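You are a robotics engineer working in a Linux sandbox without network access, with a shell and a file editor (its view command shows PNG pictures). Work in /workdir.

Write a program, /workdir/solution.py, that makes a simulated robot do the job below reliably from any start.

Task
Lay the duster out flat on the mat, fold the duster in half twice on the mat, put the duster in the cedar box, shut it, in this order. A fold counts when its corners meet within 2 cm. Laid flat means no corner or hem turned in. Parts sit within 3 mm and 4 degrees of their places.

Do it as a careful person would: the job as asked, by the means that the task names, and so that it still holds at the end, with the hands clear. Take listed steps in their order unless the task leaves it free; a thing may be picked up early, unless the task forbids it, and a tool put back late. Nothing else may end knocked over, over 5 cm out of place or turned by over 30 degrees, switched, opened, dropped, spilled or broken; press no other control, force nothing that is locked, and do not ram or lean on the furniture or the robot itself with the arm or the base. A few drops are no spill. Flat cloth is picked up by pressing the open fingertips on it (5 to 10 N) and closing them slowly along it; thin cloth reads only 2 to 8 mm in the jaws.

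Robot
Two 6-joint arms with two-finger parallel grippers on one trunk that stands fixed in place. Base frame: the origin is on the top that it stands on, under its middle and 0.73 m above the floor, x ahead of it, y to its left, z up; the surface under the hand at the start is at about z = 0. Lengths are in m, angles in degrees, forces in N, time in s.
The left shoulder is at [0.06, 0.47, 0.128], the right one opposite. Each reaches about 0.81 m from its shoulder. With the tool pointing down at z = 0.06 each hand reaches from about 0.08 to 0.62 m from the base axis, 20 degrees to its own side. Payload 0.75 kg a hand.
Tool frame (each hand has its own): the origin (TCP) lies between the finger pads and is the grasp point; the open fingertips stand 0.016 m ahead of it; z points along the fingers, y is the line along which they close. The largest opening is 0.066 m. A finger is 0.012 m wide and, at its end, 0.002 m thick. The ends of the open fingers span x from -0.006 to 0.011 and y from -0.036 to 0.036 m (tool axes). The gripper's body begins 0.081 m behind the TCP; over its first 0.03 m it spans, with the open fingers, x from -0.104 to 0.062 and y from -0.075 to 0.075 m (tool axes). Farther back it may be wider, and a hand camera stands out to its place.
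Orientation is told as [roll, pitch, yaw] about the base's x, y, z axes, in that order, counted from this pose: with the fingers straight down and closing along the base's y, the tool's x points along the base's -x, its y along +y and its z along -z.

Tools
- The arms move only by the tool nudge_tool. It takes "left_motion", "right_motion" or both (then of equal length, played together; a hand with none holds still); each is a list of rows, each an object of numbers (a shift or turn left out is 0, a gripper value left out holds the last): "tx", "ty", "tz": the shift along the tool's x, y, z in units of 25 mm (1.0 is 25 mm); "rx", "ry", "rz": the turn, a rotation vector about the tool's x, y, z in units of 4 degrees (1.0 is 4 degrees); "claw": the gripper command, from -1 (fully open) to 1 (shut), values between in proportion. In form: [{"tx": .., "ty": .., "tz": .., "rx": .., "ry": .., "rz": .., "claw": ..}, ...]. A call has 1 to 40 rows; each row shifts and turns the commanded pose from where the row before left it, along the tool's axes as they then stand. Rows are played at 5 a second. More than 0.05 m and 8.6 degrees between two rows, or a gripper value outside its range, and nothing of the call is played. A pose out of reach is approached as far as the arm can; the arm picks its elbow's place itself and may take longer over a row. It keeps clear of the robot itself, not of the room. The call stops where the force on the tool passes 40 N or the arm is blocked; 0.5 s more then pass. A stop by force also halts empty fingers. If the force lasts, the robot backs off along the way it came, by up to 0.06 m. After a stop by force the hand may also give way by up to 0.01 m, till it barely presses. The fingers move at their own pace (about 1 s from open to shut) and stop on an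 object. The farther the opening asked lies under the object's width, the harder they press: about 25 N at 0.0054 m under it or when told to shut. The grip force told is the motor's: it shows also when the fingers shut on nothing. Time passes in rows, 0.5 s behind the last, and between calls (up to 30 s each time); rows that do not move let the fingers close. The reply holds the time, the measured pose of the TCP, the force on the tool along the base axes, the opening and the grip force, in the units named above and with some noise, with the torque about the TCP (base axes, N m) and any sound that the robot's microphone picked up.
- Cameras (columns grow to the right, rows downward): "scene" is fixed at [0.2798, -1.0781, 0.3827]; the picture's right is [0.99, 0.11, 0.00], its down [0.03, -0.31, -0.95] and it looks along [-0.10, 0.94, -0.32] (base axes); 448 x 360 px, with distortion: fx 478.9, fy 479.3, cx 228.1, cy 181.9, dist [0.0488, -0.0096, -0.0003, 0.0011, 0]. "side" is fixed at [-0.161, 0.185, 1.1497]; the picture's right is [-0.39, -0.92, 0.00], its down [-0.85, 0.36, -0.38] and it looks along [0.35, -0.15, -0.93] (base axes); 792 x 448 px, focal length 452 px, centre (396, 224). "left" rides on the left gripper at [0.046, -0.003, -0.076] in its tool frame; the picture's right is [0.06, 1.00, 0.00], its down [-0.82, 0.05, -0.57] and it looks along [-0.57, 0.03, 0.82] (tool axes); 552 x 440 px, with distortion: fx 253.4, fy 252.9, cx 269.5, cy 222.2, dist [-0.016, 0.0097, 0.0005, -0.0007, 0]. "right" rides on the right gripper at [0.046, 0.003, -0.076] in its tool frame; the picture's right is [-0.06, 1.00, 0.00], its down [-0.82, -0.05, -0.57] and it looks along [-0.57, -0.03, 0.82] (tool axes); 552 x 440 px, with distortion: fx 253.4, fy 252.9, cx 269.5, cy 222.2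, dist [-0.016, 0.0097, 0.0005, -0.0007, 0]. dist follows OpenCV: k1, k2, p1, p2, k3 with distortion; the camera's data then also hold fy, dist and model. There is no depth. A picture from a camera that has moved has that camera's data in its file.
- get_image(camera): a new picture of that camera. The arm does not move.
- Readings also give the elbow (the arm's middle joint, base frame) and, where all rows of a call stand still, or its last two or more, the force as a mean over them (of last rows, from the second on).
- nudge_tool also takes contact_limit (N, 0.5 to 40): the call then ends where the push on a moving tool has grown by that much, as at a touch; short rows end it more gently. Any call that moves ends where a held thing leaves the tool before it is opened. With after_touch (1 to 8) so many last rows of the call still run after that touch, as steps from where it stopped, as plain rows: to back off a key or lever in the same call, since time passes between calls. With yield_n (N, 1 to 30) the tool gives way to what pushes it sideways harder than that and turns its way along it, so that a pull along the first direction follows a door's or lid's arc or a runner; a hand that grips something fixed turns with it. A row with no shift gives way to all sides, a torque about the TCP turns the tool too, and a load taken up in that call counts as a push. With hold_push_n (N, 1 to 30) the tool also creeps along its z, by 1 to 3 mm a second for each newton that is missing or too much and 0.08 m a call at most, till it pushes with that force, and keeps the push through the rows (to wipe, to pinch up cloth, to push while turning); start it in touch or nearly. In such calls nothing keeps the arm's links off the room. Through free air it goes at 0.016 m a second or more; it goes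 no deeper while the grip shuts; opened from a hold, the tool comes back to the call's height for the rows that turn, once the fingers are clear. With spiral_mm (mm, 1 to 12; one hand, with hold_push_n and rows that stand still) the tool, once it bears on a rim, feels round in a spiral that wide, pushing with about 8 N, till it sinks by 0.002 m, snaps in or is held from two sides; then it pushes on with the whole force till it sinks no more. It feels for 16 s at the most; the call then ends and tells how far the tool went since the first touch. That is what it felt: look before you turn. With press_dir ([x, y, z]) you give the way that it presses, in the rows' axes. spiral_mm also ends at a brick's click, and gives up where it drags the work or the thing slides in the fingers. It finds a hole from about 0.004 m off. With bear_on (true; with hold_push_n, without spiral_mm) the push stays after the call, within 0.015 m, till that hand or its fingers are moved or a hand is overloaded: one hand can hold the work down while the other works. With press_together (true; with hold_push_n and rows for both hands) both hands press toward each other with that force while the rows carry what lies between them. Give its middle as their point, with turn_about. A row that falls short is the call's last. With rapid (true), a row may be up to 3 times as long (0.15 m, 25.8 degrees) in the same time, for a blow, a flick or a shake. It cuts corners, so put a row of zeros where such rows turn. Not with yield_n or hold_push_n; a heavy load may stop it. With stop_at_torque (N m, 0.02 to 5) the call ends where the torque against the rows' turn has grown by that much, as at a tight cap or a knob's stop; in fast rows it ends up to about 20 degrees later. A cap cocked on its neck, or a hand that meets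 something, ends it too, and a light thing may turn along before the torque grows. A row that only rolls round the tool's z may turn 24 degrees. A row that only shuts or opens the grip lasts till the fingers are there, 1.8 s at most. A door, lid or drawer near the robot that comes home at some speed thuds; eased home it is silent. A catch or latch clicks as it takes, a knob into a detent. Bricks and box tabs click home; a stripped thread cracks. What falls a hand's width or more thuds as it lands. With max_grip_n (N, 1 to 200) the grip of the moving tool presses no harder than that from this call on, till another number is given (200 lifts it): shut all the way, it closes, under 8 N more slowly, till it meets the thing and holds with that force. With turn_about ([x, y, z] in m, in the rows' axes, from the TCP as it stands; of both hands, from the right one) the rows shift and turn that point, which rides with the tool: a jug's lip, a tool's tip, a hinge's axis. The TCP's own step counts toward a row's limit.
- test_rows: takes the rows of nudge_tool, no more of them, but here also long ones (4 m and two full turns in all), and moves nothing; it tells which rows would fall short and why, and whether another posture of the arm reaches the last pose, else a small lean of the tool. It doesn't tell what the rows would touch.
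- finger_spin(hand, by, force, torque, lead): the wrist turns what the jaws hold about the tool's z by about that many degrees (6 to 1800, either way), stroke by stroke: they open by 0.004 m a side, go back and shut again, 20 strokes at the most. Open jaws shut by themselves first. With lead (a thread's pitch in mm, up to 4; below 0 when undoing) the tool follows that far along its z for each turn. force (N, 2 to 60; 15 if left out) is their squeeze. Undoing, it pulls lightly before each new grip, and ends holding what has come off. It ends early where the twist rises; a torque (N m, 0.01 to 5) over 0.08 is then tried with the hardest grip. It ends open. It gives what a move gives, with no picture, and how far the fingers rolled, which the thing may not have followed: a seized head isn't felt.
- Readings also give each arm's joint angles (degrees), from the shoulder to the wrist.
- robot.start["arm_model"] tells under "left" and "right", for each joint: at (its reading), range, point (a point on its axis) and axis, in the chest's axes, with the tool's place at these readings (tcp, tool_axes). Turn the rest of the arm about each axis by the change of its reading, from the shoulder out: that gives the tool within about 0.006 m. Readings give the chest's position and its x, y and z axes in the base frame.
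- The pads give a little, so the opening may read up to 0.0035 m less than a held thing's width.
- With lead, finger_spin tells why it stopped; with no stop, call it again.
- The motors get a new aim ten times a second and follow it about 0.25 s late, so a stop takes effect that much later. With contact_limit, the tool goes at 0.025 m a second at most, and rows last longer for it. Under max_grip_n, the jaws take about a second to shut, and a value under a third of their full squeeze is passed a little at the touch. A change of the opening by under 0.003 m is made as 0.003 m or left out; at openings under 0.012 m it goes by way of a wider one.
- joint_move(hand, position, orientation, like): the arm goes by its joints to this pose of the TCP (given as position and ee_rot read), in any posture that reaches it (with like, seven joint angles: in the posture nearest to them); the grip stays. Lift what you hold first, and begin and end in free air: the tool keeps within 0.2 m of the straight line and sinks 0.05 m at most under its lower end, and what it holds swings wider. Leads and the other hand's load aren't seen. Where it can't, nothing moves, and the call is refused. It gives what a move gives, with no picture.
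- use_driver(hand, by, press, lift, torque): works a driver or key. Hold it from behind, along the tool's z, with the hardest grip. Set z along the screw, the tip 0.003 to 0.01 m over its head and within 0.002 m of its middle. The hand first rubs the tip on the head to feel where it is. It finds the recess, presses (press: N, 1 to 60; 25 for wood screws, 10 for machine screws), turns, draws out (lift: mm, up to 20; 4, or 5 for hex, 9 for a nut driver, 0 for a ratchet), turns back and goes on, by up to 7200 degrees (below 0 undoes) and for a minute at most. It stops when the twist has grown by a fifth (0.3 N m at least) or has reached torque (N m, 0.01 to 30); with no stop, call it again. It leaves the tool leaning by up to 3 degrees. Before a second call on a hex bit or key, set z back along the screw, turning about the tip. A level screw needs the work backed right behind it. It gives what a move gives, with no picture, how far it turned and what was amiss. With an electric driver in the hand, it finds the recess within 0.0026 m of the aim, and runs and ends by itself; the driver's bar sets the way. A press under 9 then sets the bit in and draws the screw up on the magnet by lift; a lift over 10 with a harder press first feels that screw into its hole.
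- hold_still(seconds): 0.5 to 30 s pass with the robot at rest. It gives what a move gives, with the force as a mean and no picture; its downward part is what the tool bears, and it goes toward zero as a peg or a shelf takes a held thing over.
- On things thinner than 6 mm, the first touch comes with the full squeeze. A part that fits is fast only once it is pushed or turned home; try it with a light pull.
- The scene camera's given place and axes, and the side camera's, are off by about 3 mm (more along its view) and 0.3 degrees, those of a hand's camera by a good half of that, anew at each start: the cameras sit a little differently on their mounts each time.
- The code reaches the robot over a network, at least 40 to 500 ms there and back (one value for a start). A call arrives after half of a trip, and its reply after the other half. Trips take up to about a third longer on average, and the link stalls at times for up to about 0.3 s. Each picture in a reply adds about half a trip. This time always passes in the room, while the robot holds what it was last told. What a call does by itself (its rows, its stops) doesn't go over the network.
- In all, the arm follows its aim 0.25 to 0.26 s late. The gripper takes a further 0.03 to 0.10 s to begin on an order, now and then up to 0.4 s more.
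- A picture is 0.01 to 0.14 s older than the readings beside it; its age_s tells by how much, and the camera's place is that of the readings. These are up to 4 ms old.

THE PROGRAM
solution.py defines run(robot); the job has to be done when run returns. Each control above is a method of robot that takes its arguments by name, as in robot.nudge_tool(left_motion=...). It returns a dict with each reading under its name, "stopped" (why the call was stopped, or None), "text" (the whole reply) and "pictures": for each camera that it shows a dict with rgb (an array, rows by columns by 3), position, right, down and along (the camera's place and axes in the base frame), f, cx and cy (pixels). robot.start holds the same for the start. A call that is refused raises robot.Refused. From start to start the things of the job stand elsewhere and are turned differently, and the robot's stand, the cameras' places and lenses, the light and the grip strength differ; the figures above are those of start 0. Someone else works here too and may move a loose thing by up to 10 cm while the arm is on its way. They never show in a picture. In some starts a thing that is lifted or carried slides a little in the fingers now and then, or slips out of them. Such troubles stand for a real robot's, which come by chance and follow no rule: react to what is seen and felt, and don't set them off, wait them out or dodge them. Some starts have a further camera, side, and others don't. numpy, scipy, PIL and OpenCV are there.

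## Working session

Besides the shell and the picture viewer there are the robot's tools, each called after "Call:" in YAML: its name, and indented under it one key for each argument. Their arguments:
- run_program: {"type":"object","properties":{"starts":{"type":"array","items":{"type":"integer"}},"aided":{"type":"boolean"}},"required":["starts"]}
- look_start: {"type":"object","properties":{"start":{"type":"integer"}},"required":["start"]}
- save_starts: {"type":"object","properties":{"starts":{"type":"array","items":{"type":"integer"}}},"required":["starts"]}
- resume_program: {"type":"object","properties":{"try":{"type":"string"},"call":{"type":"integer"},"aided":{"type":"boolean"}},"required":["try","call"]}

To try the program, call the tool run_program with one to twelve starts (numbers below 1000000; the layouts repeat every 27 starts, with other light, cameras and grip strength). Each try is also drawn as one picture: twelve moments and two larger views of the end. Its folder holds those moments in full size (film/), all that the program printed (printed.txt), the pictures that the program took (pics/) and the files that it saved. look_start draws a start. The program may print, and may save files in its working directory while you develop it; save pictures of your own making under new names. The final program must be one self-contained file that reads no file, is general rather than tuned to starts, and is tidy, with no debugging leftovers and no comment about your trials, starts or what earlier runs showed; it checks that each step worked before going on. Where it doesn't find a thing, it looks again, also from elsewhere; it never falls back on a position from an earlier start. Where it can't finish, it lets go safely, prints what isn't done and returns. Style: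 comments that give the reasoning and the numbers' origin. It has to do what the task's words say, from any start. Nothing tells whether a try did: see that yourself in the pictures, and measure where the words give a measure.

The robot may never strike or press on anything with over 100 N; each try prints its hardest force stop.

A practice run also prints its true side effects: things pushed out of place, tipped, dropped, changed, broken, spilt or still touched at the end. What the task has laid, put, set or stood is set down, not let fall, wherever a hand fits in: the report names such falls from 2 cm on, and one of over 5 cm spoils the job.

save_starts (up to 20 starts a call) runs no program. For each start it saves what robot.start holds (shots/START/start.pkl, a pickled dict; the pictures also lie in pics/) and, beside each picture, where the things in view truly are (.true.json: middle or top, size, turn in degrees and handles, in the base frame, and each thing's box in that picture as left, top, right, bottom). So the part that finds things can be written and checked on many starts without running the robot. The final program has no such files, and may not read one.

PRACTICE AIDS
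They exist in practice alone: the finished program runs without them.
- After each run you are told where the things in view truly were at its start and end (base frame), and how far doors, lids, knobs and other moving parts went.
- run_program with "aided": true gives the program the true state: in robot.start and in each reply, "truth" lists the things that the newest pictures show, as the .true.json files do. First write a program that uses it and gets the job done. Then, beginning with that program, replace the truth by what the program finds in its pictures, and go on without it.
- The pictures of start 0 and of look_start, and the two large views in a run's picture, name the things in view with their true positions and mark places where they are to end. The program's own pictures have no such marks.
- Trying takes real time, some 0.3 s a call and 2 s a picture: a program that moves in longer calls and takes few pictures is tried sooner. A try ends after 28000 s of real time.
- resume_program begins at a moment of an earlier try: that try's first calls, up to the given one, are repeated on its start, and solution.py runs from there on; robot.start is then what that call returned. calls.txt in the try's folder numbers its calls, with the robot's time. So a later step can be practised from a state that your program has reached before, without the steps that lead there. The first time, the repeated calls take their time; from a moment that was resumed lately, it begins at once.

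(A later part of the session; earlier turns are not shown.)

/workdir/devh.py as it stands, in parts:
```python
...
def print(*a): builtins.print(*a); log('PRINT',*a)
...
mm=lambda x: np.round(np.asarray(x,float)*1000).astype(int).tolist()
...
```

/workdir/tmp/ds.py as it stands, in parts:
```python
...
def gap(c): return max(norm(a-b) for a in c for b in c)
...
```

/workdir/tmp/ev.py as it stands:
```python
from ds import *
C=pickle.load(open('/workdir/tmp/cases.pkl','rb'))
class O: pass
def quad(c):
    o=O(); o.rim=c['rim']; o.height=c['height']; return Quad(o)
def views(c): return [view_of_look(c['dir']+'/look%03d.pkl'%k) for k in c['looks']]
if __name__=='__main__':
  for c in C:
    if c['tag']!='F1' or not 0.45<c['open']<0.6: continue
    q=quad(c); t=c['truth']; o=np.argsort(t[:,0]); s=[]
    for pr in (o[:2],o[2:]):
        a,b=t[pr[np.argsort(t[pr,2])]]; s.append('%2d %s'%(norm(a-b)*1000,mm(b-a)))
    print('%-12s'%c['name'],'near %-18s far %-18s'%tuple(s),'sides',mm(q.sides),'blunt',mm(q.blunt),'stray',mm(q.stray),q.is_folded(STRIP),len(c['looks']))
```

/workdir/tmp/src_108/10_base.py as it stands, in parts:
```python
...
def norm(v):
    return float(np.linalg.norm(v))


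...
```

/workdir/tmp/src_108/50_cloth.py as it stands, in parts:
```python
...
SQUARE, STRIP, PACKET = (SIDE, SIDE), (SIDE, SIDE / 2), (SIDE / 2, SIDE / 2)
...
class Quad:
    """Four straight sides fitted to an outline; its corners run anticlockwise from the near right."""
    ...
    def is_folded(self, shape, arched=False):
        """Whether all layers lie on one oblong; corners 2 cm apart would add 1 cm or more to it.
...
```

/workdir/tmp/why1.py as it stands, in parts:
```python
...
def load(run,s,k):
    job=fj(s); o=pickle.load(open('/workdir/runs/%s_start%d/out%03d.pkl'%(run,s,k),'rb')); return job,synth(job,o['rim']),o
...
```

```bash
cd /workdir/tmp && cat > hull.py <<'EOF'
from ev import *
R=pickle.load(open('/workdir/tmp/tr.pkl','rb'))
def hullrim(rim):
    h=cv2.convexHull(rim.astype(np.float32))[:,0].astype(float); h=np.vstack([h,h[:1]])
    way=np.r_[0,np.cumsum(np.linalg.norm(np.diff(h,axis=0),axis=1))]; st=np.arange(0,way[-1],0.002)
    return np.stack([np.interp(st,way,h[:,a]) for a in(0,1)],1)
rows=[]
for k,ev in R.items():
    for e in ev:
        o=e['o']
        if o['truth'] is None or e['kind'] not in('box','F2') or not (o['height']>0.0045): continue
        t=o['truth']; g=gap(t); gl=gap(t[:,:2])
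        if g>0.06: continue
        q=quad(o); inbox=o['height']>0.01
        s='%s g%d/%d sides%s blunt%s stray%d'%(k,g*1000,gl*1000,mm(q.sides),mm(q.blunt),q.stray*1000)
        Quad.stagger=lambda q:0
        s+=' ok%d'%q.is_folded(PACKET,inbox)
        if inbox:
            h=quad(dict(o,rim=hullrim(o['rim']))); s+=' | hull %s %s %d ok%d'%(mm(h.sides),mm(h.blunt),h.stray*1000,h.is_folded(PACKET,True))
        rows.append((inbox,gl,e['kind'],s))
for r in sorted(rows):
    if r[0] or r[2]=='F2': print('B' if r[0] else 'M',r[3])
EOF
python3 hull.py
```

```text
M 097:77 g13/4 sides[135, 137, 136, 135] blunt[3, 1, 3, 3] stray1 ok1
M 108:105 g7/4 sides[139, 142, 136, 134] blunt[4, 3, 5, 3] stray2 ok1
M 108:96 g16/5 sides[136, 138, 132, 135] blunt[5, 5, 3, 3] stray6 ok1
M 107:94 g12/6 sides[137, 139, 137, 136] blunt[2, 2, 3, 4] stray2 ok1
M 091:51 g13/6 sides[137, 137, 135, 139] blunt[5, 1, 3, 3] stray3 ok1
M 107:77 g13/7 sides[136, 139, 137, 136] blunt[5, 3, 2, 2] stray3 ok1
M 097:74 g8/7 sides[139, 143, 134, 136] blunt[2, 2, 7, 4] stray5 ok1
M 103:90 g18/7 sides[137, 138, 135, 134] blunt[3, 5, 1, 2] stray4 ok1
M 108:97 g15/7 sides[139, 138, 138, 136] blunt[3, 3, 3, 4] stray2 ok1
M 103:93 g15/8 sides[137, 138, 137, 135] blunt[3, 3, 4, 3] stray2 ok1
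M 108:107 g12/8 sides[136, 139, 138, 135] blunt[4, 2, 4, 3] stray2 ok1
M 091:53 g14/8 sides[140, 133, 130, 140] blunt[7, 3, 3, 3] stray5 ok1
M 103:88 g11/8 sides[139, 135, 137, 140] blunt[5, 3, 1, 7] stray5 ok1
M 091:52 g14/8 sides[139, 137, 136, 134] blunt[3, 3, 3, 2] stray1 ok1
M 091:59 g15/8 sides[138, 139, 133, 143] blunt[2, 5, 2, 5] stray3 ok1
M 097:80 g15/8 sides[138, 142, 136, 132] blunt[3, 2, 6, 2] stray3 ok1
M 108:97 g17/8 sides[137, 137, 135, 137] blunt[3, 3, 2, 5] stray3 ok1
M 103:86 g15/9 sides[140, 138, 135, 136] blunt[5, 2, 4, 2] stray3 ok1
M 103:91 g9/9 sides[138, 138, 133, 138] blunt[4, 6, 1, 3] stray4 ok1
M 091:58 g9/9 sides[138, 141, 128, 133] blunt[4, 7, 3, 1] stray4 ok1
M 108:99 g24/10 sides[140, 141, 133, 137] blunt[10, 5, 4, 1] stray6 ok0
M 108:102 g10/10 sides[137, 145, 135, 135] blunt[8, 4, 5, 3] stray5 ok1
M 103:94 g11/10 sides[140, 136, 135, 140] blunt[4, 2, 2, 2] stray3 ok1
M 097:82 g19/11 sides[139, 144, 135, 142] blunt[4, 5, 8, 8] stray5 ok1
M 097:81 g11/11 sides[138, 145, 137, 135] blunt[5, 5, 3, 6] stray3 ok1
M 103:95 g13/11 sides[140, 139, 135, 134] blunt[4, 1, 4, 1] stray2 ok1
M 107:80 g35/12 sides[147, 139, 120, 137] blunt[10, 7, 4, 1] stray6 ok0
M 108:106 g21/12 sides[134, 143, 135, 134] blunt[1, 4, 8, 3] stray5 ok1
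M 108:100 g25/13 sides[136, 138, 130, 136] blunt[2, 6, 5, 9] stray6 ok1
M 108:100 g20/13 sides[142, 141, 130, 136] blunt[7, 5, 3, 5] stray4 ok1
M 095:61 g16/13 sides[135, 139, 138, 143] blunt[9, 2, 3, 4] stray5 ok1
M 108:103 g15/15 sides[151, 140, 126, 136] blunt[4, 3, 2, 1] stray2 ok0
M 095:71 g18/15 sides[139, 138, 133, 142] blunt[6, 3, 2, 1] stray4 ok1
M 095:68 g15/15 sides[136, 139, 137, 147] blunt[4, 4, 3, 7] stray5 ok0
M 091:54 g17/16 sides[139, 139, 131, 137] blunt[8, 5, 3, 3] stray5 ok1
M 091:56 g19/18 sides[144, 133, 129, 138] blunt[7, 6, 3, 0] stray6 ok0
M 108:105 g25/18 sides[147, 147, 128, 136] blunt[15, 6, 6, 0] stray9 ok0
M 097:79 g18/18 sides[140, 133, 118, 143] blunt[13, 7, 3, 6] stray9 ok0
M 103:87 g18/18 sides[140, 141, 136, 137] blunt[6, 1, 6, 4] stray3 ok1
M 103:85 g27/19 sides[146, 139, 129, 144] blunt[14, 5, 2, 7] stray10 ok0
M 084:42 g20/20 sides[136, 142, 134, 142] blunt[9, 2, 5, 8] stray7 ok1
M 103:92 g24/21 sides[140, 133, 132, 148] blunt[9, 2, 6, 6] stray6 ok0
M 095:60 g23/21 sides[140, 136, 133, 145] blunt[11, 2, 2, 2] stray8 ok0
M 091:49 g22/22 sides[150, 133, 129, 142] blunt[6, 5, 1, 3] stray8 ok0
M 103:84 g22/22 sides[135, 143, 137, 138] blunt[4, 3, 5, 6] stray4 ok1
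M 095:67 g26/24 sides[139, 136, 133, 149] blunt[9, 2, 1, 3] stray6 ok0
M 091:50 g26/25 sides[133, 137, 135, 142] blunt[4, 4, 3, 6] stray4 ok1
M 095:65 g31/26 sides[142, 136, 134, 151] blunt[14, 2, 1, 3] stray11 ok0
M 097:83 g28/28 sides[146, 134, 126, 134] blunt[4, 3, 1, 5] stray11 ok0
M 084:47 g28/28 sides[144, 135, 135, 158] blunt[19, 1, 4, 2] stray14 ok0
M 091:58 g28/28 sides[137, 144, 116, 133] blunt[7, 5, 7, 2] stray4 ok0
M 107:87 g30/30 sides[135, 146, 133, 136] blunt[5, 3, 5, 2] stray3 ok0
M 095:62 g32/31 sides[129, 135, 139, 157] blunt[8, 3, 4, 20] stray16 ok0
M 095:69 g33/32 sides[135, 140, 136, 146] blunt[10, 4, 5, 1] stray6 ok0
M 095:63 g33/33 sides[145, 136, 132, 156] blunt[23, 1, 1, 4] stray16 ok0
M 108:102 g43/42 sides[117, 174, 129, 159] blunt[2, 5, 19, 23] stray18 ok0
M 084:45 g45/45 sides[148, 139, 130, 178] blunt[24, 0, 5, 4] stray18 ok0
M 108:99 g51/51 sides[134, 142, 137, 138] blunt[2, 3, 4, 10] stray7 ok0
B 091:59 g15/6 sides[119, 143, 111, 131] blunt[1, 5, 4, 2] stray3 ok1 | hull [119, 144, 113, 135] [2, 6, 5, 4] 4 ok1
B 097:77 g14/7 sides[127, 135, 124, 134] blunt[4, 3, 0, 5] stray3 ok1 | hull [129, 139, 127, 134] [4, 5, 3, 6] 4 ok1
B 103:88 g12/7 sides[124, 141, 106, 133] blunt[3, 6, 4, 2] stray3 ok1 | hull [124, 144, 108, 135] [4, 7, 5, 4] 4 ok1
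B 108:97 g14/7 sides[132, 137, 128, 135] blunt[5, 1, 2, 3] stray15 ok0 | hull [140, 141, 127, 136] [6, 4, 3, 3] 4 ok1
B 108:97 g13/8 sides[135, 134, 125, 134] blunt[6, 1, 1, 1] stray3 ok1 | hull [137, 138, 127, 135] [6, 3, 4, 2] 3 ok1
B 108:96 g15/8 sides[141, 134, 129, 138] blunt[8, 2, 1, 2] stray5 ok1 | hull [141, 137, 131, 139] [8, 4, 2, 4] 4 ok1
B 091:51 g11/9 sides[121, 139, 107, 134] blunt[5, 5, 5, 3] stray4 ok1 | hull [122, 141, 108, 138] [6, 6, 6, 5] 4 ok1
B 091:58 g9/9 sides[137, 134, 127, 135] blunt[7, 5, 2, 2] stray4 ok1 | hull [137, 135, 131, 136] [7, 5, 4, 3] 4 ok1
B 103:90 g15/9 sides[141, 132, 126, 138] blunt[8, 3, 1, 2] stray5 ok1 | hull [142, 137, 128, 139] [9, 4, 3, 4] 5 ok1
B 103:86 g10/10 sides[142, 135, 129, 137] blunt[7, 3, 3, 4] stray4 ok1 | hull [143, 137, 131, 138] [8, 5, 4, 5] 4 ok1
B 108:102 g10/10 sides[136, 139, 128, 135] blunt[6, 4, 3, 3] stray3 ok1 | hull [138, 144, 130, 137] [7, 5, 5, 3] 4 ok1
B 091:53 g13/10 sides[137, 135, 130, 139] blunt[11, 2, 0, 5] stray8 ok1 | hull [138, 139, 133, 140] [11, 4, 2, 6] 6 ok1
B 108:105 g11/10 sides[134, 131, 125, 140] blunt[8, 2, 1, 6] stray5 ok1 | hull [135, 135, 128, 140] [9, 4, 4, 7] 5 ok1
B 103:94 g12/12 sides[132, 133, 124, 137] blunt[5, 1, 2, 1] stray3 ok1 | hull [133, 138, 127, 138] [5, 3, 3, 3] 3 ok1
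B 108:100 g13/13 sides[141, 132, 126, 137] blunt[5, 4, 4, 1] stray3 ok1 | hull [142, 136, 128, 137] [6, 5, 5, 3] 4 ok1
B 103:84 g14/13 sides[131, 137, 137, 143] blunt[3, 2, 4, 10] stray8 ok1 | hull [134, 142, 138, 142] [4, 4, 5, 10] 6 ok1
B 097:81 g14/14 sides[124, 144, 110, 138] blunt[6, 4, 6, 4] stray4 ok1 | hull [123, 147, 111, 140] [7, 5, 7, 5] 4 ok1
B 103:93 g18/14 sides[131, 134, 132, 139] blunt[3, 2, 1, 8] stray7 ok1 | hull [134, 139, 132, 140] [4, 4, 3, 8] 5 ok1
B 091:54 g14/14 sides[138, 134, 131, 135] blunt[6, 2, 2, 3] stray4 ok1 | hull [139, 139, 133, 134] [6, 4, 4, 4] 4 ok1
B 091:56 g16/14 sides[141, 135, 125, 131] blunt[9, 2, 1, 1] stray6 ok1 | hull [141, 140, 130, 133] [9, 3, 3, 3] 6 ok1
B 095:71 g17/14 sides[135, 137, 121, 138] blunt[9, 3, 5, 1] stray6 ok1 | hull [136, 140, 126, 140] [9, 4, 6, 3] 6 ok1
B 084:42 g17/15 sides[125, 137, 137, 142] blunt[8, 1, 6, 9] stray9 ok1 | hull [136, 140, 135, 143] [8, 4, 5, 10] 6 ok1
B 103:91 g15/15 sides[133, 119, 127, 132] blunt[5, 2, 20, 19] stray14 ok0 | hull [135, 121, 129, 133] [6, 4, 19, 21] 14 ok0
B 091:52 g17/15 sides[134, 135, 130, 143] blunt[4, 1, 1, 11] stray9 ok1 | hull [138, 140, 131, 144] [7, 4, 3, 10] 7 ok1
B 095:61 g18/16 sides[135, 138, 120, 136] blunt[14, 1, 3, 5] stray9 ok0 | hull [137, 140, 121, 139] [13, 3, 4, 7] 8 ok0
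B 095:60 g20/18 sides[133, 135, 126, 140] blunt[9, 2, 2, 3] stray7 ok1 | hull [135, 137, 130, 142] [9, 4, 3, 5] 6 ok1
B 097:74 g21/21 sides[124, 137, 129, 145] blunt[15, 0, 1, 14] stray11 ok0 | hull [128, 139, 134, 146] [14, 3, 3, 15] 10 ok0
B 107:94 g23/22 sides[130, 136, 142, 149] blunt[4, 1, 1, 18] stray15 ok0 | hull [132, 140, 143, 148] [5, 2, 2, 17] 10 ok0
B 103:87 g25/22 sides[136, 135, 137, 131] blunt[3, 4, 0, 2] stray2 ok1 | hull [137, 139, 138, 132] [4, 4, 3, 3] 2 ok1
B 108:107 g27/27 sides[128, 139, 145, 156] blunt[12, 2, 5, 27] stray23 ok0 | hull [131, 143, 147, 156] [12, 2, 6, 23] 15 ok0
B 091:50 g29/29 sides[140, 132, 121, 140] blunt[4, 4, 1, 3] stray3 ok1 | hull [141, 138, 125, 141] [5, 6, 3, 6] 4 ok1
B 097:83 g30/30 sides[133, 139, 133, 137] blunt[12, 1, 2, 3] stray9 ok0 | hull [140, 146, 135, 136] [13, 4, 4, 4] 8 ok1
B 095:69 g36/36 sides[130, 133, 119, 132] blunt[11, 6, 10, 4] stray21 ok0 | hull [133, 134, 120, 140] [13, 7, 11, 10] 8 ok1
B 084:47 g42/42 sides[132, 138, 127, 133] blunt[9, 12, 6, 0] stray8 ok1 | hull [132, 141, 131, 135] [9, 13, 6, 3] 9 ok0
B 097:80 g47/47 sides[134, 139, 146, 99] blunt[4, 3, 2, 15] stray12 ok0 | hull [135, 146, 147, 101] [5, 3, 7, 14] 10 ok0
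```

```bash
cd /workdir && ls src && wc -l src/* && cat src/90_job.py
```

```text
10_base.py
20_arm.py
30_view.py
40_mat.py
50_cloth.py
55_box.py
58_scout.py
60_hands.py
70_flat.py
75_fold.py
80_lid.py
90_job.py
    96 src/10_base.py
   292 src/20_arm.py
    82 src/30_view.py
   172 src/40_mat.py
   224 src/50_cloth.py
   135 src/55_box.py
   176 src/58_scout.py
   329 src/60_hands.py
   129 src/70_flat.py
   260 src/75_fold.py
    60 src/80_lid.py
   319 src/90_job.py
  2274 total
# ---------------------------------------------------------------- the job

# A lay takes 40 s, and a round of laying out, folding and stowing 400 s or more.
MOST_TIME = 3000        # seconds; no lay is begun after that
MOST_ROUNDS = 20


class Job:
    STEPS = ("lay the duster out flat", "fold it once", "fold it again", "put it in the box", "shut the box")

    def __init__(self, robot):
        self.rig = Rig(robot)
        self.scout = Scout(self.rig)
        self.chance = np.random.default_rng(0)
        self.done = 0                       # how many of the steps hold
        self.last_seen = self.box = None
        self.hem_laid = 0.0                 # the bearing of the hem that was laid last
        self.relaid = False                 # whether the cloth lay open even before that
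        self.ironed = []                    # where corners have been ironed since the last lay

    @property
    def place(self):
        """The flat duster's middle: as near as the mast allows, and wholly on the mat."""
        return self.scout.on_mat(0.06, -0.015)

    def step_done(self):
        print(f"{self.rig.time:.0f} s: done and checked: {self.STEPS[self.done]}.")
        self.done += 1

    def lowest(self, place):
        return LID_ON_BOX + 0.016 if self.scout.wooden(place) else 0.015

    def let_go(self):
        let_go(self.rig, self.rig.arms, self.lowest)
        # A hand that did not come up is caught on the box, and comes free toward the mat.
        caught = [arm for arm in self.rig.arms if arm.tip[2] < 0.07]
        if caught:
            self.rig.move({arm: shifted(arm.pose, vec(0.03 * unit(self.place - arm.tip[:2]), 0.005)) for arm in caught})
            rise(self.rig, caught)

    def look(self, radius=0.19, height=0.003):
        outline = self.scout.duster(self.last_seen, radius, height)
        self.last_seen = outline.middle
        return outline

    def cloth_at_box(self, view):
        outline = Outline(self.box[0], BOX_FLOOR + 0.006, self.scout.wooden)
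        outline.add(view)
        return None if outline.mask is None else outline.close()

    def box_seen(self, view):
        """Cloth that hangs over the rim hides the box's shape, and so shows that it still stands there."""
        found = box_in(view)
        if found or self.box is None:
            return found
        cloth = self.cloth_at_box(view)
        inside = cloth and within_box(self.box, cloth.rim)
        return self.box if cloth and inside.min() < -0.004 and inside.max() > -0.01 else None

    def find_box(self):
        self.box = self.scout.find("box", self.box_seen, [] if self.box is None else [self.box[0]])

    def shift_onto_mat(self, quad):
        """The shift that puts all corners 6 mm inside the mat's edge; zero if they are on it."""
        corners, room = self.scout.from_mat(quad.corners), MAT_SIZE / 2
        if np.abs(corners).max() < room - 0.002:
            return vec(0, 0)
        shift = np.minimum(room - 0.008 - corners.max(0), 0) + np.maximum(0.008 - room - corners.min(0), 0)
        return self.scout.calibration.mat[:2, :2] @ shift

    # ------------------------------------------------------------ laying out

    def fetches(self, outline):
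        """Plans that bring the cloth back to the mat from the box or from its board."""
        self.find_box()
        places, depth = outline.chart.places[outline.mask], outline.depth[outline.mask]
        # The open fingers need 35 mm to the walls, on either side of them.
        free = np.abs(within_box(self.box, places) + 0.004) > 0.04
        promise = np.minimum(depth, 0.03) + 0.03 * free
        spot = self.chance.choice(places[promise > promise.max() - 0.005])
        floor = BOX_FLOOR if self.scout.wooden(spot) else 0.0
        for turn in (0, 90):
            yield from one_handed(self.rig.left, spot, heading(self.box[1] + turn), self.place, floor)

    def ways_to_spread(self, outline, history, flip):
        """The next moves, best first, as (kind, plans).

        Hung by a corner, the heap shows the corner across from it.  Hung by those two, it shows a
        whole hem.  Hung by a hem, it opens; each further hem takes out what the last one left.
        """
        rig, lays = self.rig, [None] + [kind for kind in history if kind not in ("missed", "slide", "iron")]
        last, place = lays[-1], self.place + vec(0, self.chance.uniform(-0.005, 0.005))
        stuck = lays[-3:] == ["hem"] * 3 and outline.openness < 0.8
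        deep = last == "hem" and outline.openness < 0.62
        if (last in ("ends", "hem") or outline.openness > 0.7) and not stuck:
            hems = []
            for doubt, first, end in outline.hems():
                way = bearing(outline.rim[end] - outline.rim[first])
                if last == "ends":
                    # That lay leaves a triangle: its far side is a bend, its left side a single hem.
                    doubt += 9 * (abs(wrap(way - 90)) < 20) - 3 * (abs(wrap(way + 135)) < 30)
                elif last in ("hem", "flip") and outline.openness < 0.95:
                    # The hem that was just laid keeps what its pinches have caught.
                    doubt += 1.5 * (abs(wrap(way - self.hem_laid)) < 45)
                # A lay toward the robot is the longer one, and drags the cloth smooth.  A flip leaves
                # the held hem turned in, so it goes outward for such a lay to follow.
                for outward, facing, cost in ((flip, -90, 0), (not flip, 90, 2)):
                    if doubt < 4.5 and abs(wrap(way - facing)) < MOST_TURN:
                        hems.append((doubt + cost, first, end, outward))
            for doubt, first, end, outward in sorted(hems):
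                # With the best hem out of reach, the cloth goes where both hands reach all of it.
                goal = place + (doubt > min(hems)[0] + 0.7 and not outward) * vec(0.05, 0.065)
                yield "flip" if flip else "hem", lays_by_a_hem(rig, outline, goal, first, end, outward, flip, deep)
        # Pinched across its weave, cloth may shear instead of rising, so a miss is not repeated as it was.
        skew = 35 * (history[-1:] == ["missed"])
        # Cloth that hung by a true corner lies 0.34 m long.  If it is much shorter, its trailing end is a corner.
        trails = last in ("corner", "fetch")
        drawn_out = trails and (outline.length > 0.3 or lays[-2:] == ["corner"] * 2)
        if drawn_out or (last in ("hem", "flip", "lost") and outline.openness > 0.45):
            yield "ends", lays_by_both_ends(rig, outline, place, skew)
        yield "corner", lays_by_a_corner(rig, outline, place, place + trails * vec(0.06, 0.2), skew)

    def is_laid(self, quad):
        return quad.is_flat() and not self.shift_onto_mat(quad).any()

    def times_ironed(self, corner):
        return sum(norm(corner - done) < 0.05 for done in self.ironed)

    def ways_to_finish(self, quad, history):
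        """The moves for a cloth that lies open, but with ripples, a curled corner or over the mat's edge."""
        if quad.is_rippled() and not self.is_laid(quad) and history[-3:] != ["slide"] * 3:
            # Once it slides, it springs back into shape; if it lies in its place, it is slid away and back.
            shift = self.shift_onto_mat(quad)
            yield "slide", slides(self.rig, quad, shift if norm(shift) > 0.02 * (not quad.is_flat()) else vec(0.03, 0))
        for index in np.argsort(-quad.blunt):
            times = self.times_ironed(quad.corners[index])
            # A large flap may fall open by its weight in a further lay.
            curled = quad.is_open() and 0.008 < quad.blunt[index] and (quad.blunt[index] < 0.024 or self.relaid)
            # A corner that merely stands up would be tucked in by the fold.
            if (curled and times == 0) or (self.is_laid(quad) and times < 2 and quad.stands_up(index)):
                self.ironed.append(quad.corners[index])
                yield "iron", irons(self.rig, quad, index)

    def next_move(self, quad, history):
        """The kind of the next move and its plan; None once the cloth lies flat on the mat."""
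        outline = quad.outline
        self.scout.rest()
        if self.scout.wooden(outline.chart.places[outline.mask]).mean() < 0.5:
            # A corner that ironing has not opened is curled under the cloth.
            flip = quad.is_open() and any(map(self.times_ironed, quad.corners[quad.blunt > 0.009]))
            moves = self.ways_to_finish(quad, history)
            if history[-2:] == ["missed"] * 2 and not self.is_laid(quad):
                moves = [("corner", lays_from_anywhere(self.rig, outline, self.place, self.chance))]
            elif not self.is_laid(quad):
                moves = itertools.chain(moves, self.ways_to_spread(outline, history, flip))
            for kind, makers in moves:
                plan = first_feasible(self.rig, makers, self.scout.wooden)
                if plan:
                    return kind, plan
        if self.is_laid(quad):
            return None
        plan = first_feasible(self.rig, self.fetches(outline))
        if plan is None:
            raise Trouble("no hand can take hold of the duster where it lies")
        return "fetch", plan

    def make_move(self, kind, plan):
        """Tells what became of the move: its kind, 'missed' or 'lost'."""
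        if kind in ("slide", "iron"):
            plan.carry(self.rig)
            return kind
        if not plan.take(self.rig):
            return "missed"
        self.last_seen, self.ironed = self.place, []
        # A hem is laid briskly, so that the far corners keep trailing.
        if not plan.carry(self.rig, 0.4 if kind in ("hem", "flip") else 0.22):
            return "lost"
        if kind in ("hem", "flip"):
            self.hem_laid = 90 * np.sign(plan.end[0] - plan.start[0])
            smooth_and_let_go(self.rig, plan.turned, plan.bite)
        return kind

    def lay_out(self):
        history, self.ironed = [], []
        while True:
            quad = Quad(self.look())
            if self.is_laid(quad):
                quad = self.scout.inspect(quad)
            move = self.next_move(quad, history)
            if move is None:
                return quad
            if self.rig.time > MOST_TIME:
                raise Trouble("the duster does not lie flat, and the time is up")
            if move[0] not in ("slide", "iron"):
                self.relaid = quad.is_open()
            try:
                history.append(self.make_move(*move))
            except Trouble:
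                history.append("missed")
            self.let_go()

    # ------------------------------------------------------------ folding and stowing

    def attempt(self, plan):
        """True if the hands got hold of the cloth and kept it to the end."""
        try:
            return plan.take(self.rig) and plan.carry(self.rig)
        except Trouble:
            return False

    def fold(self, quad, folds, before, after):
        """Folds a cloth that measures 'before' into one that measures 'after'."""
        for _ in range(3):
            self.scout.rest()
            plan = first_feasible(self.rig, folds(self.rig, quad, self.place), self.scout.wooden)
            if plan is None:
                raise Trouble("the hands cannot fold the duster where it lies")
            if self.attempt(plan):
                self.last_seen = self.place + vec(-0.03 * (after == PACKET), 0.035)
            self.let_go()
            quad = Quad(self.look(0.17, 0.005))
            if quad.is_folded(after) and norm(self.shift_onto_mat(quad)) < 0.02:
                return quad
            if not quad.is_folded(before):
                break
        raise Trouble("the fold's corners do not meet")

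    def stow(self, packet):
        for nip in NIPS:
            self.find_box()
            self.scout.rest()
            plan = first_feasible(self.rig, stows(self.rig, packet, self.box, nip))
            if plan is None:
                raise Trouble("the hands cannot take the folded duster where it lies")
            if self.attempt(plan):
                return self.check_stowed()
            self.let_go()
            packet = Quad(self.look(0.12, 0.005))
            if not packet.is_folded(PACKET) or self.scout.wooden(packet.middle):
                break
        raise Trouble("the folded duster was not carried to the box")

    def check_stowed(self):
        self.find_box()
        self.last_seen = self.box[0]
        outline = self.cloth_at_box(self.rig.left.view)
        if outline is None or within_box(self.box, outline.rim).min() < -0.004:
            raise Trouble("the duster is not wholly in the box")
        if not Quad(outline).is_folded(PACKET, arched=True):
            raise Trouble("the duster came unfolded in the box")

    def fold_into_box(self):
        """A step that fails has spoiled the ones before it, so they are done again."""
        for rounds_left in reversed(range(MOST_ROUNDS)):
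            try:
                self.done = 0
                if self.box is None:
                    self.find_box()         # now, as cloth that falls on it later would hide its shape
                quad = self.lay_out()
                self.step_done()
                quad = self.fold(quad, first_folds, SQUARE, STRIP)
                self.step_done()
                quad = self.fold(quad, second_folds, STRIP, PACKET)
                self.step_done()
                self.stow(quad)
                self.step_done()
                return
            except Trouble as trouble:
                if not rounds_left or self.rig.time > MOST_TIME:
                    raise
                print(f"{self.rig.time:.0f} s: starting over, as {trouble}.")
                self.let_go()

    # ------------------------------------------------------------ shutting

    def lid_seen(self, view):
        """The lid's middle, its yaw, and the height of its upper face: on the board or on the box."""
        for height in (LID_ON_BOARD, LID_ON_BOX):
            found = lid_in(view, height)
            if found and abs(found[2]) < 0.02:
                return found[0], found[1], height + found[2]
        return None

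    def shut(self):
        guesses = []
        for _ in range(6):
            middle, yaw, height = self.scout.find("lid", self.lid_seen, guesses)
            on_box = height > (LID_ON_BOARD + LID_ON_BOX) / 2
            # A lid whose plug has not entered stands 3 mm or more too high.
            if on_box and height < LID_ON_BOX + 0.002 and norm(middle - self.box[0]) < 0.006:
                self.step_done()
                return
            level = max(height, LID_ON_BOX) if on_box else LID_ON_BOARD
            plan = first_feasible(self.rig, (lambda: Shut(self.rig.left, (middle, yaw), level, self.box, hand_yaw)
                                             for hand_yaw in (-45, -70, -20, 0, -90)))
            if plan is None:
                raise Trouble("the hand cannot take the lid where it lies")
            plan.carry(self.rig)
            guesses = [self.box[0], middle]
        raise Trouble("the lid does not go home")

    def withdraw(self):
        self.let_go()
        self.scout.rest()


def run(robot):
    job = Job(robot)
    try:
        job.scout.calibrate()
        job.fold_into_box()
        job.shut()
        print("Done: the duster is folded twice and lies in the shut box.")
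    except Trouble as trouble:
        print(f"Gave up: {trouble}.  Not done: {'; '.join(Job.STEPS[job.done:])}.")
    try:
        job.withdraw()
    except Trouble as trouble:
        print(f"The hands could not be drawn back: {trouble}.")
```

```bash
cd /workdir && cat src/58_scout.py src/70_flat.py
```

```text
# ---------------------------------------------------------------- looking about

# Fingertip poses (x, y, z, yaw, lean).  The first list scans the bench in front of the robot; the
# others count from the mat's middle and differ in every joint, so that each offset shows.
SCAN = [(0.24, -0.22, 0.24, 20, -25), (0.32, -0.08, 0.2, 45, -10), (0.38, -0.32, 0.24, 20, -20),
        (0.2, -0.3, 0.24, 80, 0)]
SIGHTS = {"right": [(0.04, -0.03, 0.2, 110, -10), (0.11, 0.01, 0.08, 60, 10), (0.04, -0.07, 0.1, -20, 0),
                    (0.04, -0.17, 0.16, 50, 20), (0.1, -0.05, 0.15, 0, -15), (0.06, 0.0, 0.14, 80, 0)],
          "left": [(0.14, 0.33, 0.24, -90, -10), (0.02, 0.31, 0.2, -80, 15), (0.06, 0.15, 0.12, -140, 0),
                   (0.04, 0.13, 0.08, -70, 15), (0.06, 0.15, 0.13, 0, -10), (0.1, 0.13, 0.15, -45, 0),
                   (0.08, 0.18, 0.16, -100, 10)]}
ENOUGH_SIGHTS = 5


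def side_of(arm):
    return np.sign(arm.shoulder[1])


def resting_pose(arm):
    """High up, clear of the mat and of the other arm."""
    return tip_pose(vec(0.27, 0.27 * side_of(arm), 0.2), attitude(-50 * side_of(arm)))


class Scout:
    """Moves the hands' cameras about to find the mat, the box, its lid and the duster."""

    def __init__(self, rig):
        self.rig = rig
        self.calibration = Calibration(rig)
        self.views = [arm.view for arm in rig.arms]

    def on_mat(self, x, y):
        return (self.calibration.mat @ vec(x, y, 0, 1))[:2]

    def from_mat(self, places):
        return (places - self.calibration.mat[:2, 3]) @ self.calibration.mat[:2, :2]

    def wooden(self, places):
        """The side of the bench beyond the mat's left edge, where the box has its place."""
        return self.from_mat(places)[..., 1] > MAT_SIZE / 2 + 0.008

    def look_from(self, arm, pose):
        """A picture from this pose, with the other hand out of the way; None if it cannot get there."""
        rig, other = self.rig, self.rig.other(arm)
        if not arm.reaches(pose):
            return None
        goals = {arm: pose}
        if side_of(other) * other.tip[1] < 0.22:
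            goals[other] = resting_pose(other)
            if not rig.allows(rig.route(goals)):
                rig.travel({other: goals.pop(other)})
        if not rig.allows(rig.route(goals)):
            return None
        rig.travel(goals)
        self.views.append(rig.look(arm))
        return arm.view

    def rest(self):
        """Draws the hands back, first the one that is in the other's way."""
        for arm in sorted(self.rig.arms, key=lambda arm: -side_of(arm) * arm.tip[1]):
            if norm(arm.tip - tip_of(resting_pose(arm))) > 0.03:
                self.rig.travel({arm: resting_pose(arm)})

    def calibrate(self):
        def sight(arm, place, z, yaw, lean):
            view = self.look_from(arm, tip_pose(vec(place, z), attitude(yaw, lean)))
            return view is not None and self.calibration.add(view)

        if not any(sight(self.rig.right, vec(x, y), *rest) for x, y, *rest in SCAN):
            raise Trouble("the mat is not in sight")
        for arm in (self.rig.right, self.rig.left):
            for x, y, *rest in SIGHTS[arm.name]:
                if self.calibration.count(arm) < ENOUGH_SIGHTS:
                    sight(arm, self.calibration.mat[:2, 3] + (x, y), *rest)
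            if self.calibration.count(arm) < 3:
                raise Trouble(f"the {arm.name} hand's camera does not make out the mat")
        self.balance_colours()

    def balance_colours(self):
        """The mat is grey, and so tells each camera's colour cast."""
        points = np.pad(Chart(self.on_mat(0, 0), 0.36, 0.01).places, ((0, 0), (0, 0), (0, 1)))
        for view in self.views:
            view.pose = view.arm.camera_pose(view.angles, view.told)
        for arm in self.rig.arms:
            colours = [sample(view.rgb, view.project(points))[sight_quality(points, view, view.pose, view.tool) > 0]
                       for view in self.views if view.arm is arm]
            arm.grey = np.median(np.vstack(colours), axis=0) + 3

    def likely_places(self, vivid):
        """Where the pictures so far show most of the duster's colour, or of the wood's; then the rest."""
        chart = Chart((0.25, 0), 1.5, 0.01)
        points = np.dstack([chart.places, np.full(chart.places.shape[:2], 0.02)])
        left = (np.abs(chart.places[..., 0] - 0.24) < 0.24) & (np.abs(chart.places[..., 1]) < 0.6)
        for _ in range(8):
            seen = hits = 0
            for view in self.views:
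                orange, bright = hues(view)
                shown = sight_quality(points, view, view.pose, view.tool) > 0
                seen = seen + shown
                hits = hits + shown * (chart.draw(view, (orange > ORANGE) & (bright == vivid), 0.02) > 0.5)
            promise = blur(hits / np.maximum(seen, 1) + 0.05 * (seen == 0), 5)
            place = chart.places[np.unravel_index(np.argmax(np.where(left, promise, -1)), left.shape)]
            left &= np.linalg.norm(chart.places - place, axis=2) > 0.1
            yield place

    def look_down(self, arm, place, height):
        """A picture from straight over a place, with the fingers leaning out of the way."""
        for turn in (90, 60, 30):
            pose = tip_pose(UP * height, attitude(-turn * side_of(arm), -25))
            camera = pose @ inverse(arm.view.tool) @ arm.view.pose
            view = self.look_from(arm, shifted(pose, vec(place - camera[:2, 3], 0)))
            if view is not None:
                return view
        return None

    def find(self, name, seen_in, guesses):
        """What seen_in makes of a picture from straight over the thing."""
        for place in itertools.chain(guesses, self.likely_places(vivid=False)):
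            for _ in range(3):
                view = self.look_down(self.rig.left, place, 0.17)
                found = view and seen_in(view)
                if not found:
                    break
                if norm(found[0] - place) < 0.025:
                    return found
                place = found[0]
        raise Trouble(f"the {name} is not in sight")

    def view_of(self, wanted):
        """A picture that shows as much of these points as one can, as steeply as it can."""
        wanted = wanted[::max(1, len(wanted) // 300)]
        middle = wanted.mean(0)[:2]
        arm = self.rig.left if self.from_mat(middle)[1] > 0.17 else self.rig.right
        mount, now, options = inverse(arm.view.tool) @ arm.view.pose, arm.pose, []
        shifts = (-0.12, -0.06, 0, 0.06, 0.12)
        for yaw, lean, x, y, z in itertools.product((0, 45, 90), (-28, -10, 10), shifts, shifts, (0.17, 0.23, 0.3)):
            pose = tip_pose(vec(middle + (x, y), z), attitude(-yaw * side_of(arm), lean))
            quality = sight_quality(wanted, arm.view, pose @ mount, pose)
            effort = 0.1 * norm(pose[:3, 3] - now[:3, 3]) + 0.03 * norm(rotvec_of(pose[:3, :3].T @ now[:3, :3]))
            options.append(((quality > 0).mean() + 0.5 * quality.mean() - effort, pose))
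        options = (pose for _, pose in sorted(options, key=lambda option: -option[0]) if arm.reaches(pose))
        for pose in itertools.islice(options, 12):
            view = self.look_from(arm, pose)
            if view is not None:
                return view
        return None

    def inspect(self, quad):
        """The quad once more, with each corner seen from straight above: a curled one hides at a slant."""
        outline = quad.outline
        for corner in quad.corners:
            near = np.linalg.norm(outline.chart.places - corner, axis=2) < 0.02
            view = self.view_of(outline.points[near]) if outline.quality[near].mean() < 0.96 else None
            if view is not None:
                outline.add(view)
        if outline.mask is None:
            raise Trouble("the duster has gone from its place")
        return Quad(outline.close())

    def duster(self, guess=None, radius=0.19, height=0.003):
        """The duster's whole outline, traced at this height."""
        for place in itertools.chain([] if guess is None else [guess], self.likely_places(vivid=True)):
            outline = Outline(place, height, self.wooden)
            wanted = outline.points[np.linalg.norm(outline.chart.places - place, axis=2) < radius]
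            for _ in range(5):
                view = self.view_of(wanted)
                if view is not None:
                    outline.add(view)
                if view is None or outline.mask is None:
                    break
                wanted = outline.unseen()
                if len(wanted) == 0:
                    break
            if outline.mask is not None:
                return outline.close()
        raise Trouble("the duster is not in sight")
# ---------------------------------------------------------------- plans for laying the duster out

# Where two pinches lie close together, the hands get past each other by leaning in opposite ways.
LEAN_PAIRS = ((None, None), ((25,), (-25,)), ((25,), (25,)), ((-25,), (25,)), ((35,), (35,)), ((35,), (-25,)))
MOST_TURN = 115     # of a cloth that hangs from both hands; beyond it the arms would cross


def corner_spot(outline, index, inset, aside=0.0):
    """A spot this far inside a corner of the rim, and the direction that leads in."""
    corner = outline.rim[index]
    near = outline.chart.places[outline.mask]
    inward = unit(near[np.linalg.norm(near - corner, axis=1) < 0.07].mean(0) - corner)
    return corner + inset * inward + aside * across(inward), inward


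def one_handed(arm, spot, inward, place, floor=0.0):
    """Plans that hang the cloth from one pinch and draw it across the mat from left to right."""
    start, end = place + vec(0.06, 0.2), place + vec(0.05, -0.08 if side_of(arm) > 0 else -0.21)
    for turn in (wrap(90 - bearing(inward)), 0.0):
        for grip in grips_at(arm, spot, across(inward), floor=floor):
            yield lambda: Lay({arm: grip}, 0.05, 0.35, start, end, turn)


def lays_by_a_corner(rig, outline, place, near, skew):
    """One hand hangs the cloth by a sharp corner near a given point: the corner across from it then trails."""
    angles = outline.angles(0.07)
    corners = sorted(outline.corners(), key=lambda i: angles[i] + 300 * norm(outline.rim[i] - near))
    for spot, inward in [corner_spot(outline, i, 0.042) for i in corners] + [(outline.middle, vec(0, -1))]:
        for arm in sorted(rig.arms, key=lambda arm: norm(spot - arm.shoulder[:2])):
            yield from one_handed(arm, spot, heading(bearing(inward) + skew), place)


def lays_from_anywhere(rig, outline, place, chance):
    """Where the corners give no hold, any spot well inside the rim will stir the heap."""
    spots = outline.chart.places[outline.depth > min(0.03, 0.8 * outline.depth.max())]
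    for spot in chance.choice(spots, 6):
        for arm in sorted(rig.arms, key=lambda arm: norm(spot - arm.shoulder[:2])):
            yield from one_handed(arm, spot, heading(chance.uniform(0, 180)), place)


def two_handed(rig, ends, place, hang, bite, outward=True, trailing=None):
    """Plans for two pinches given as (spot, closing, slide), laid away from the robot or toward it.

    The cloth is to end on the side of the pinches that 'trailing' points to now, or on either.
    """
    options = [(wrap(90 - bearing(left[0] - right[0])), left, right) for left, right in (ends, ends[::-1])]
    for turn, left, right in sorted(options, key=lambda option: abs(option[0])):
        if abs(turn) > MOST_TURN or (trailing is not None and (heading(bearing(trailing) + turn)[0] < 0) != outward):
            continue
        # Toward the robot the lay ends close to the mast, so the hands lean away from it.
        for short, leans in itertools.product((0.0, 0.015, 0.03), LEAN_PAIRS):
            start, end = (place + vec(x, 0) for x in ((-0.08 + short, 0.2 - short) if outward
                                                      else (0.24, 0.005 - SIDE / 2 + short)))
            ahead = None if trailing is None else 0 if outward else -18
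            for grips in itertools.product(*(grips_at(arm, *spot, leans=lean)
                                             for arm, spot, lean in zip(rig.arms, (left, right), leans))):
                yield lambda: Lay(dict(zip(rig.arms, grips)), bite, hang, start, end, turn, ahead)


def lays_by_a_hem(rig, outline, place, first, last, outward, flip, deep):
    """Both hands take a hem by its ends and close along it; with 'flip' they lay it the other side up.

    Right at the edge a pinch takes all layers.  A deep one, farther in, takes the uppermost alone.
    """
    run = outline.stretch_of_rim(first, last)
    along = unit(run[-1] - run[0])
    bite, insets, ends = 0.036 if deep else 0.044, (0.026, 0.02) if deep else (0.012, 0.016), []
    for points, way in ((run, along), (run[::-1], -along)):
        # Both fingertips have to land on the cloth, also where the corner is pointed.
        for steps, inset in itertools.product(range(20 if deep else 14, 32), insets):
            skew = wrap(bearing(points[steps + 11] - points[steps - 11]) - bearing(way))
            closing = heading(bearing(way) + np.clip(skew, -10, 10))
            spot = points[steps] + inset * across(along)
            if outline.inside([spot + closing * bite / 2, spot - closing * bite / 2]).min() > 0.0055:
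                break
        ends.append((spot, closing, way * (not deep)))
    return two_handed(rig, ends, place, 0.245, bite, outward, across(-along if flip else along))


def lays_by_both_ends(rig, outline, place, skew):
    """Both hands take the points farthest apart, which leaves the two other corners hanging.

    One pinch sits beside the line between them, so that those corners do not cover each other.
    """
    tips = sorted(outline.tips, key=lambda i: outline.angles(0.05)[i])
    along = unit(outline.rim[tips[1]] - outline.rim[tips[0]])
    narrow = corner_spot(outline, tips[0], 0.04)[0]
    for aside in (0.028, -0.028, 0.018, -0.018, 0.0):
        broad = corner_spot(outline, tips[1], 0.035 + abs(aside), aside)[0]
        if outline.inside([broad + across(along) * side for side in (0.022, -0.022)]).min() > 0.004:
            break
    ends = [(spot, heading(bearing(along) + 90 + skew), (0, 0)) for spot in (narrow, broad)]
    return two_handed(rig, ends, place, 0.225, 0.05)


def wipes(rig, strokes):
    """Plans for two strokes given as (spot, shift); if it can, the left hand takes the one nearer to it."""
    def ways(arm, spot, shift, closing):
        farthest = max((spot, spot + shift), key=lambda place: norm(place - arm.shoulder[:2]))
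        return [(arm, (Grip(spot, grip.R), shift)) for grip in grips_at(arm, farthest, closing)]

    pair = sorted(strokes, key=lambda stroke: norm(stroke[0] - rig.left.shoulder[:2]))
    for order, closing in itertools.product((pair, pair[::-1]), (vec(0, 1), vec(1, 1), vec(1, -1), vec(1, 0))):
        for both in itertools.product(*(ways(arm, *stroke, closing) for arm, stroke in zip(rig.arms, order))):
            yield lambda: Wipe(dict(both))


def slides(rig, quad, shift):
    """Both hands draw the open cloth along by the side that leads, which also smooths it."""
    lead = np.argmax((quad.corners + np.roll(quad.corners, -1, 0)) @ shift)
    first, last = quad.corners[lead], quad.corners[(lead + 1) % 4]
    along = unit(last - first)
    shift = shift + 0.007 * unit(shift)     # the soft joints give that much before the cloth moves
    # They part by what ripples have taken from that side's length.
    apart = along * max(0.0, SIDE - norm(last - first)) / 2
    return wipes(rig, [(first + 0.04 * along + 0.035 * across(along), shift - apart),
                       (last - 0.04 * along + 0.035 * across(along), shift + apart)])


def irons(rig, quad, index):
    """A corner that has curled over onto the cloth stays so when the cloth hangs: it is ironed outward."""
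    corner = quad.corners[index]
    inward = unit(quad.middle - corner)
    # The curl's tip lies twice as far in as its bend, and the fingers land 14 mm beyond it.
    way = np.clip(0.014 + 2 * quad.blunt[index], 0.058, FULL_OPENING + 0.006)
    for arm in sorted(rig.arms, key=lambda arm: norm(corner - arm.shoulder[:2])):
        for leans in (None, (20,), (-20,)):
            for grip in grips_at(arm, corner + way * inward, inward, inward, leans=leans):
                yield lambda: Iron(arm, grip, way - 0.006)
```

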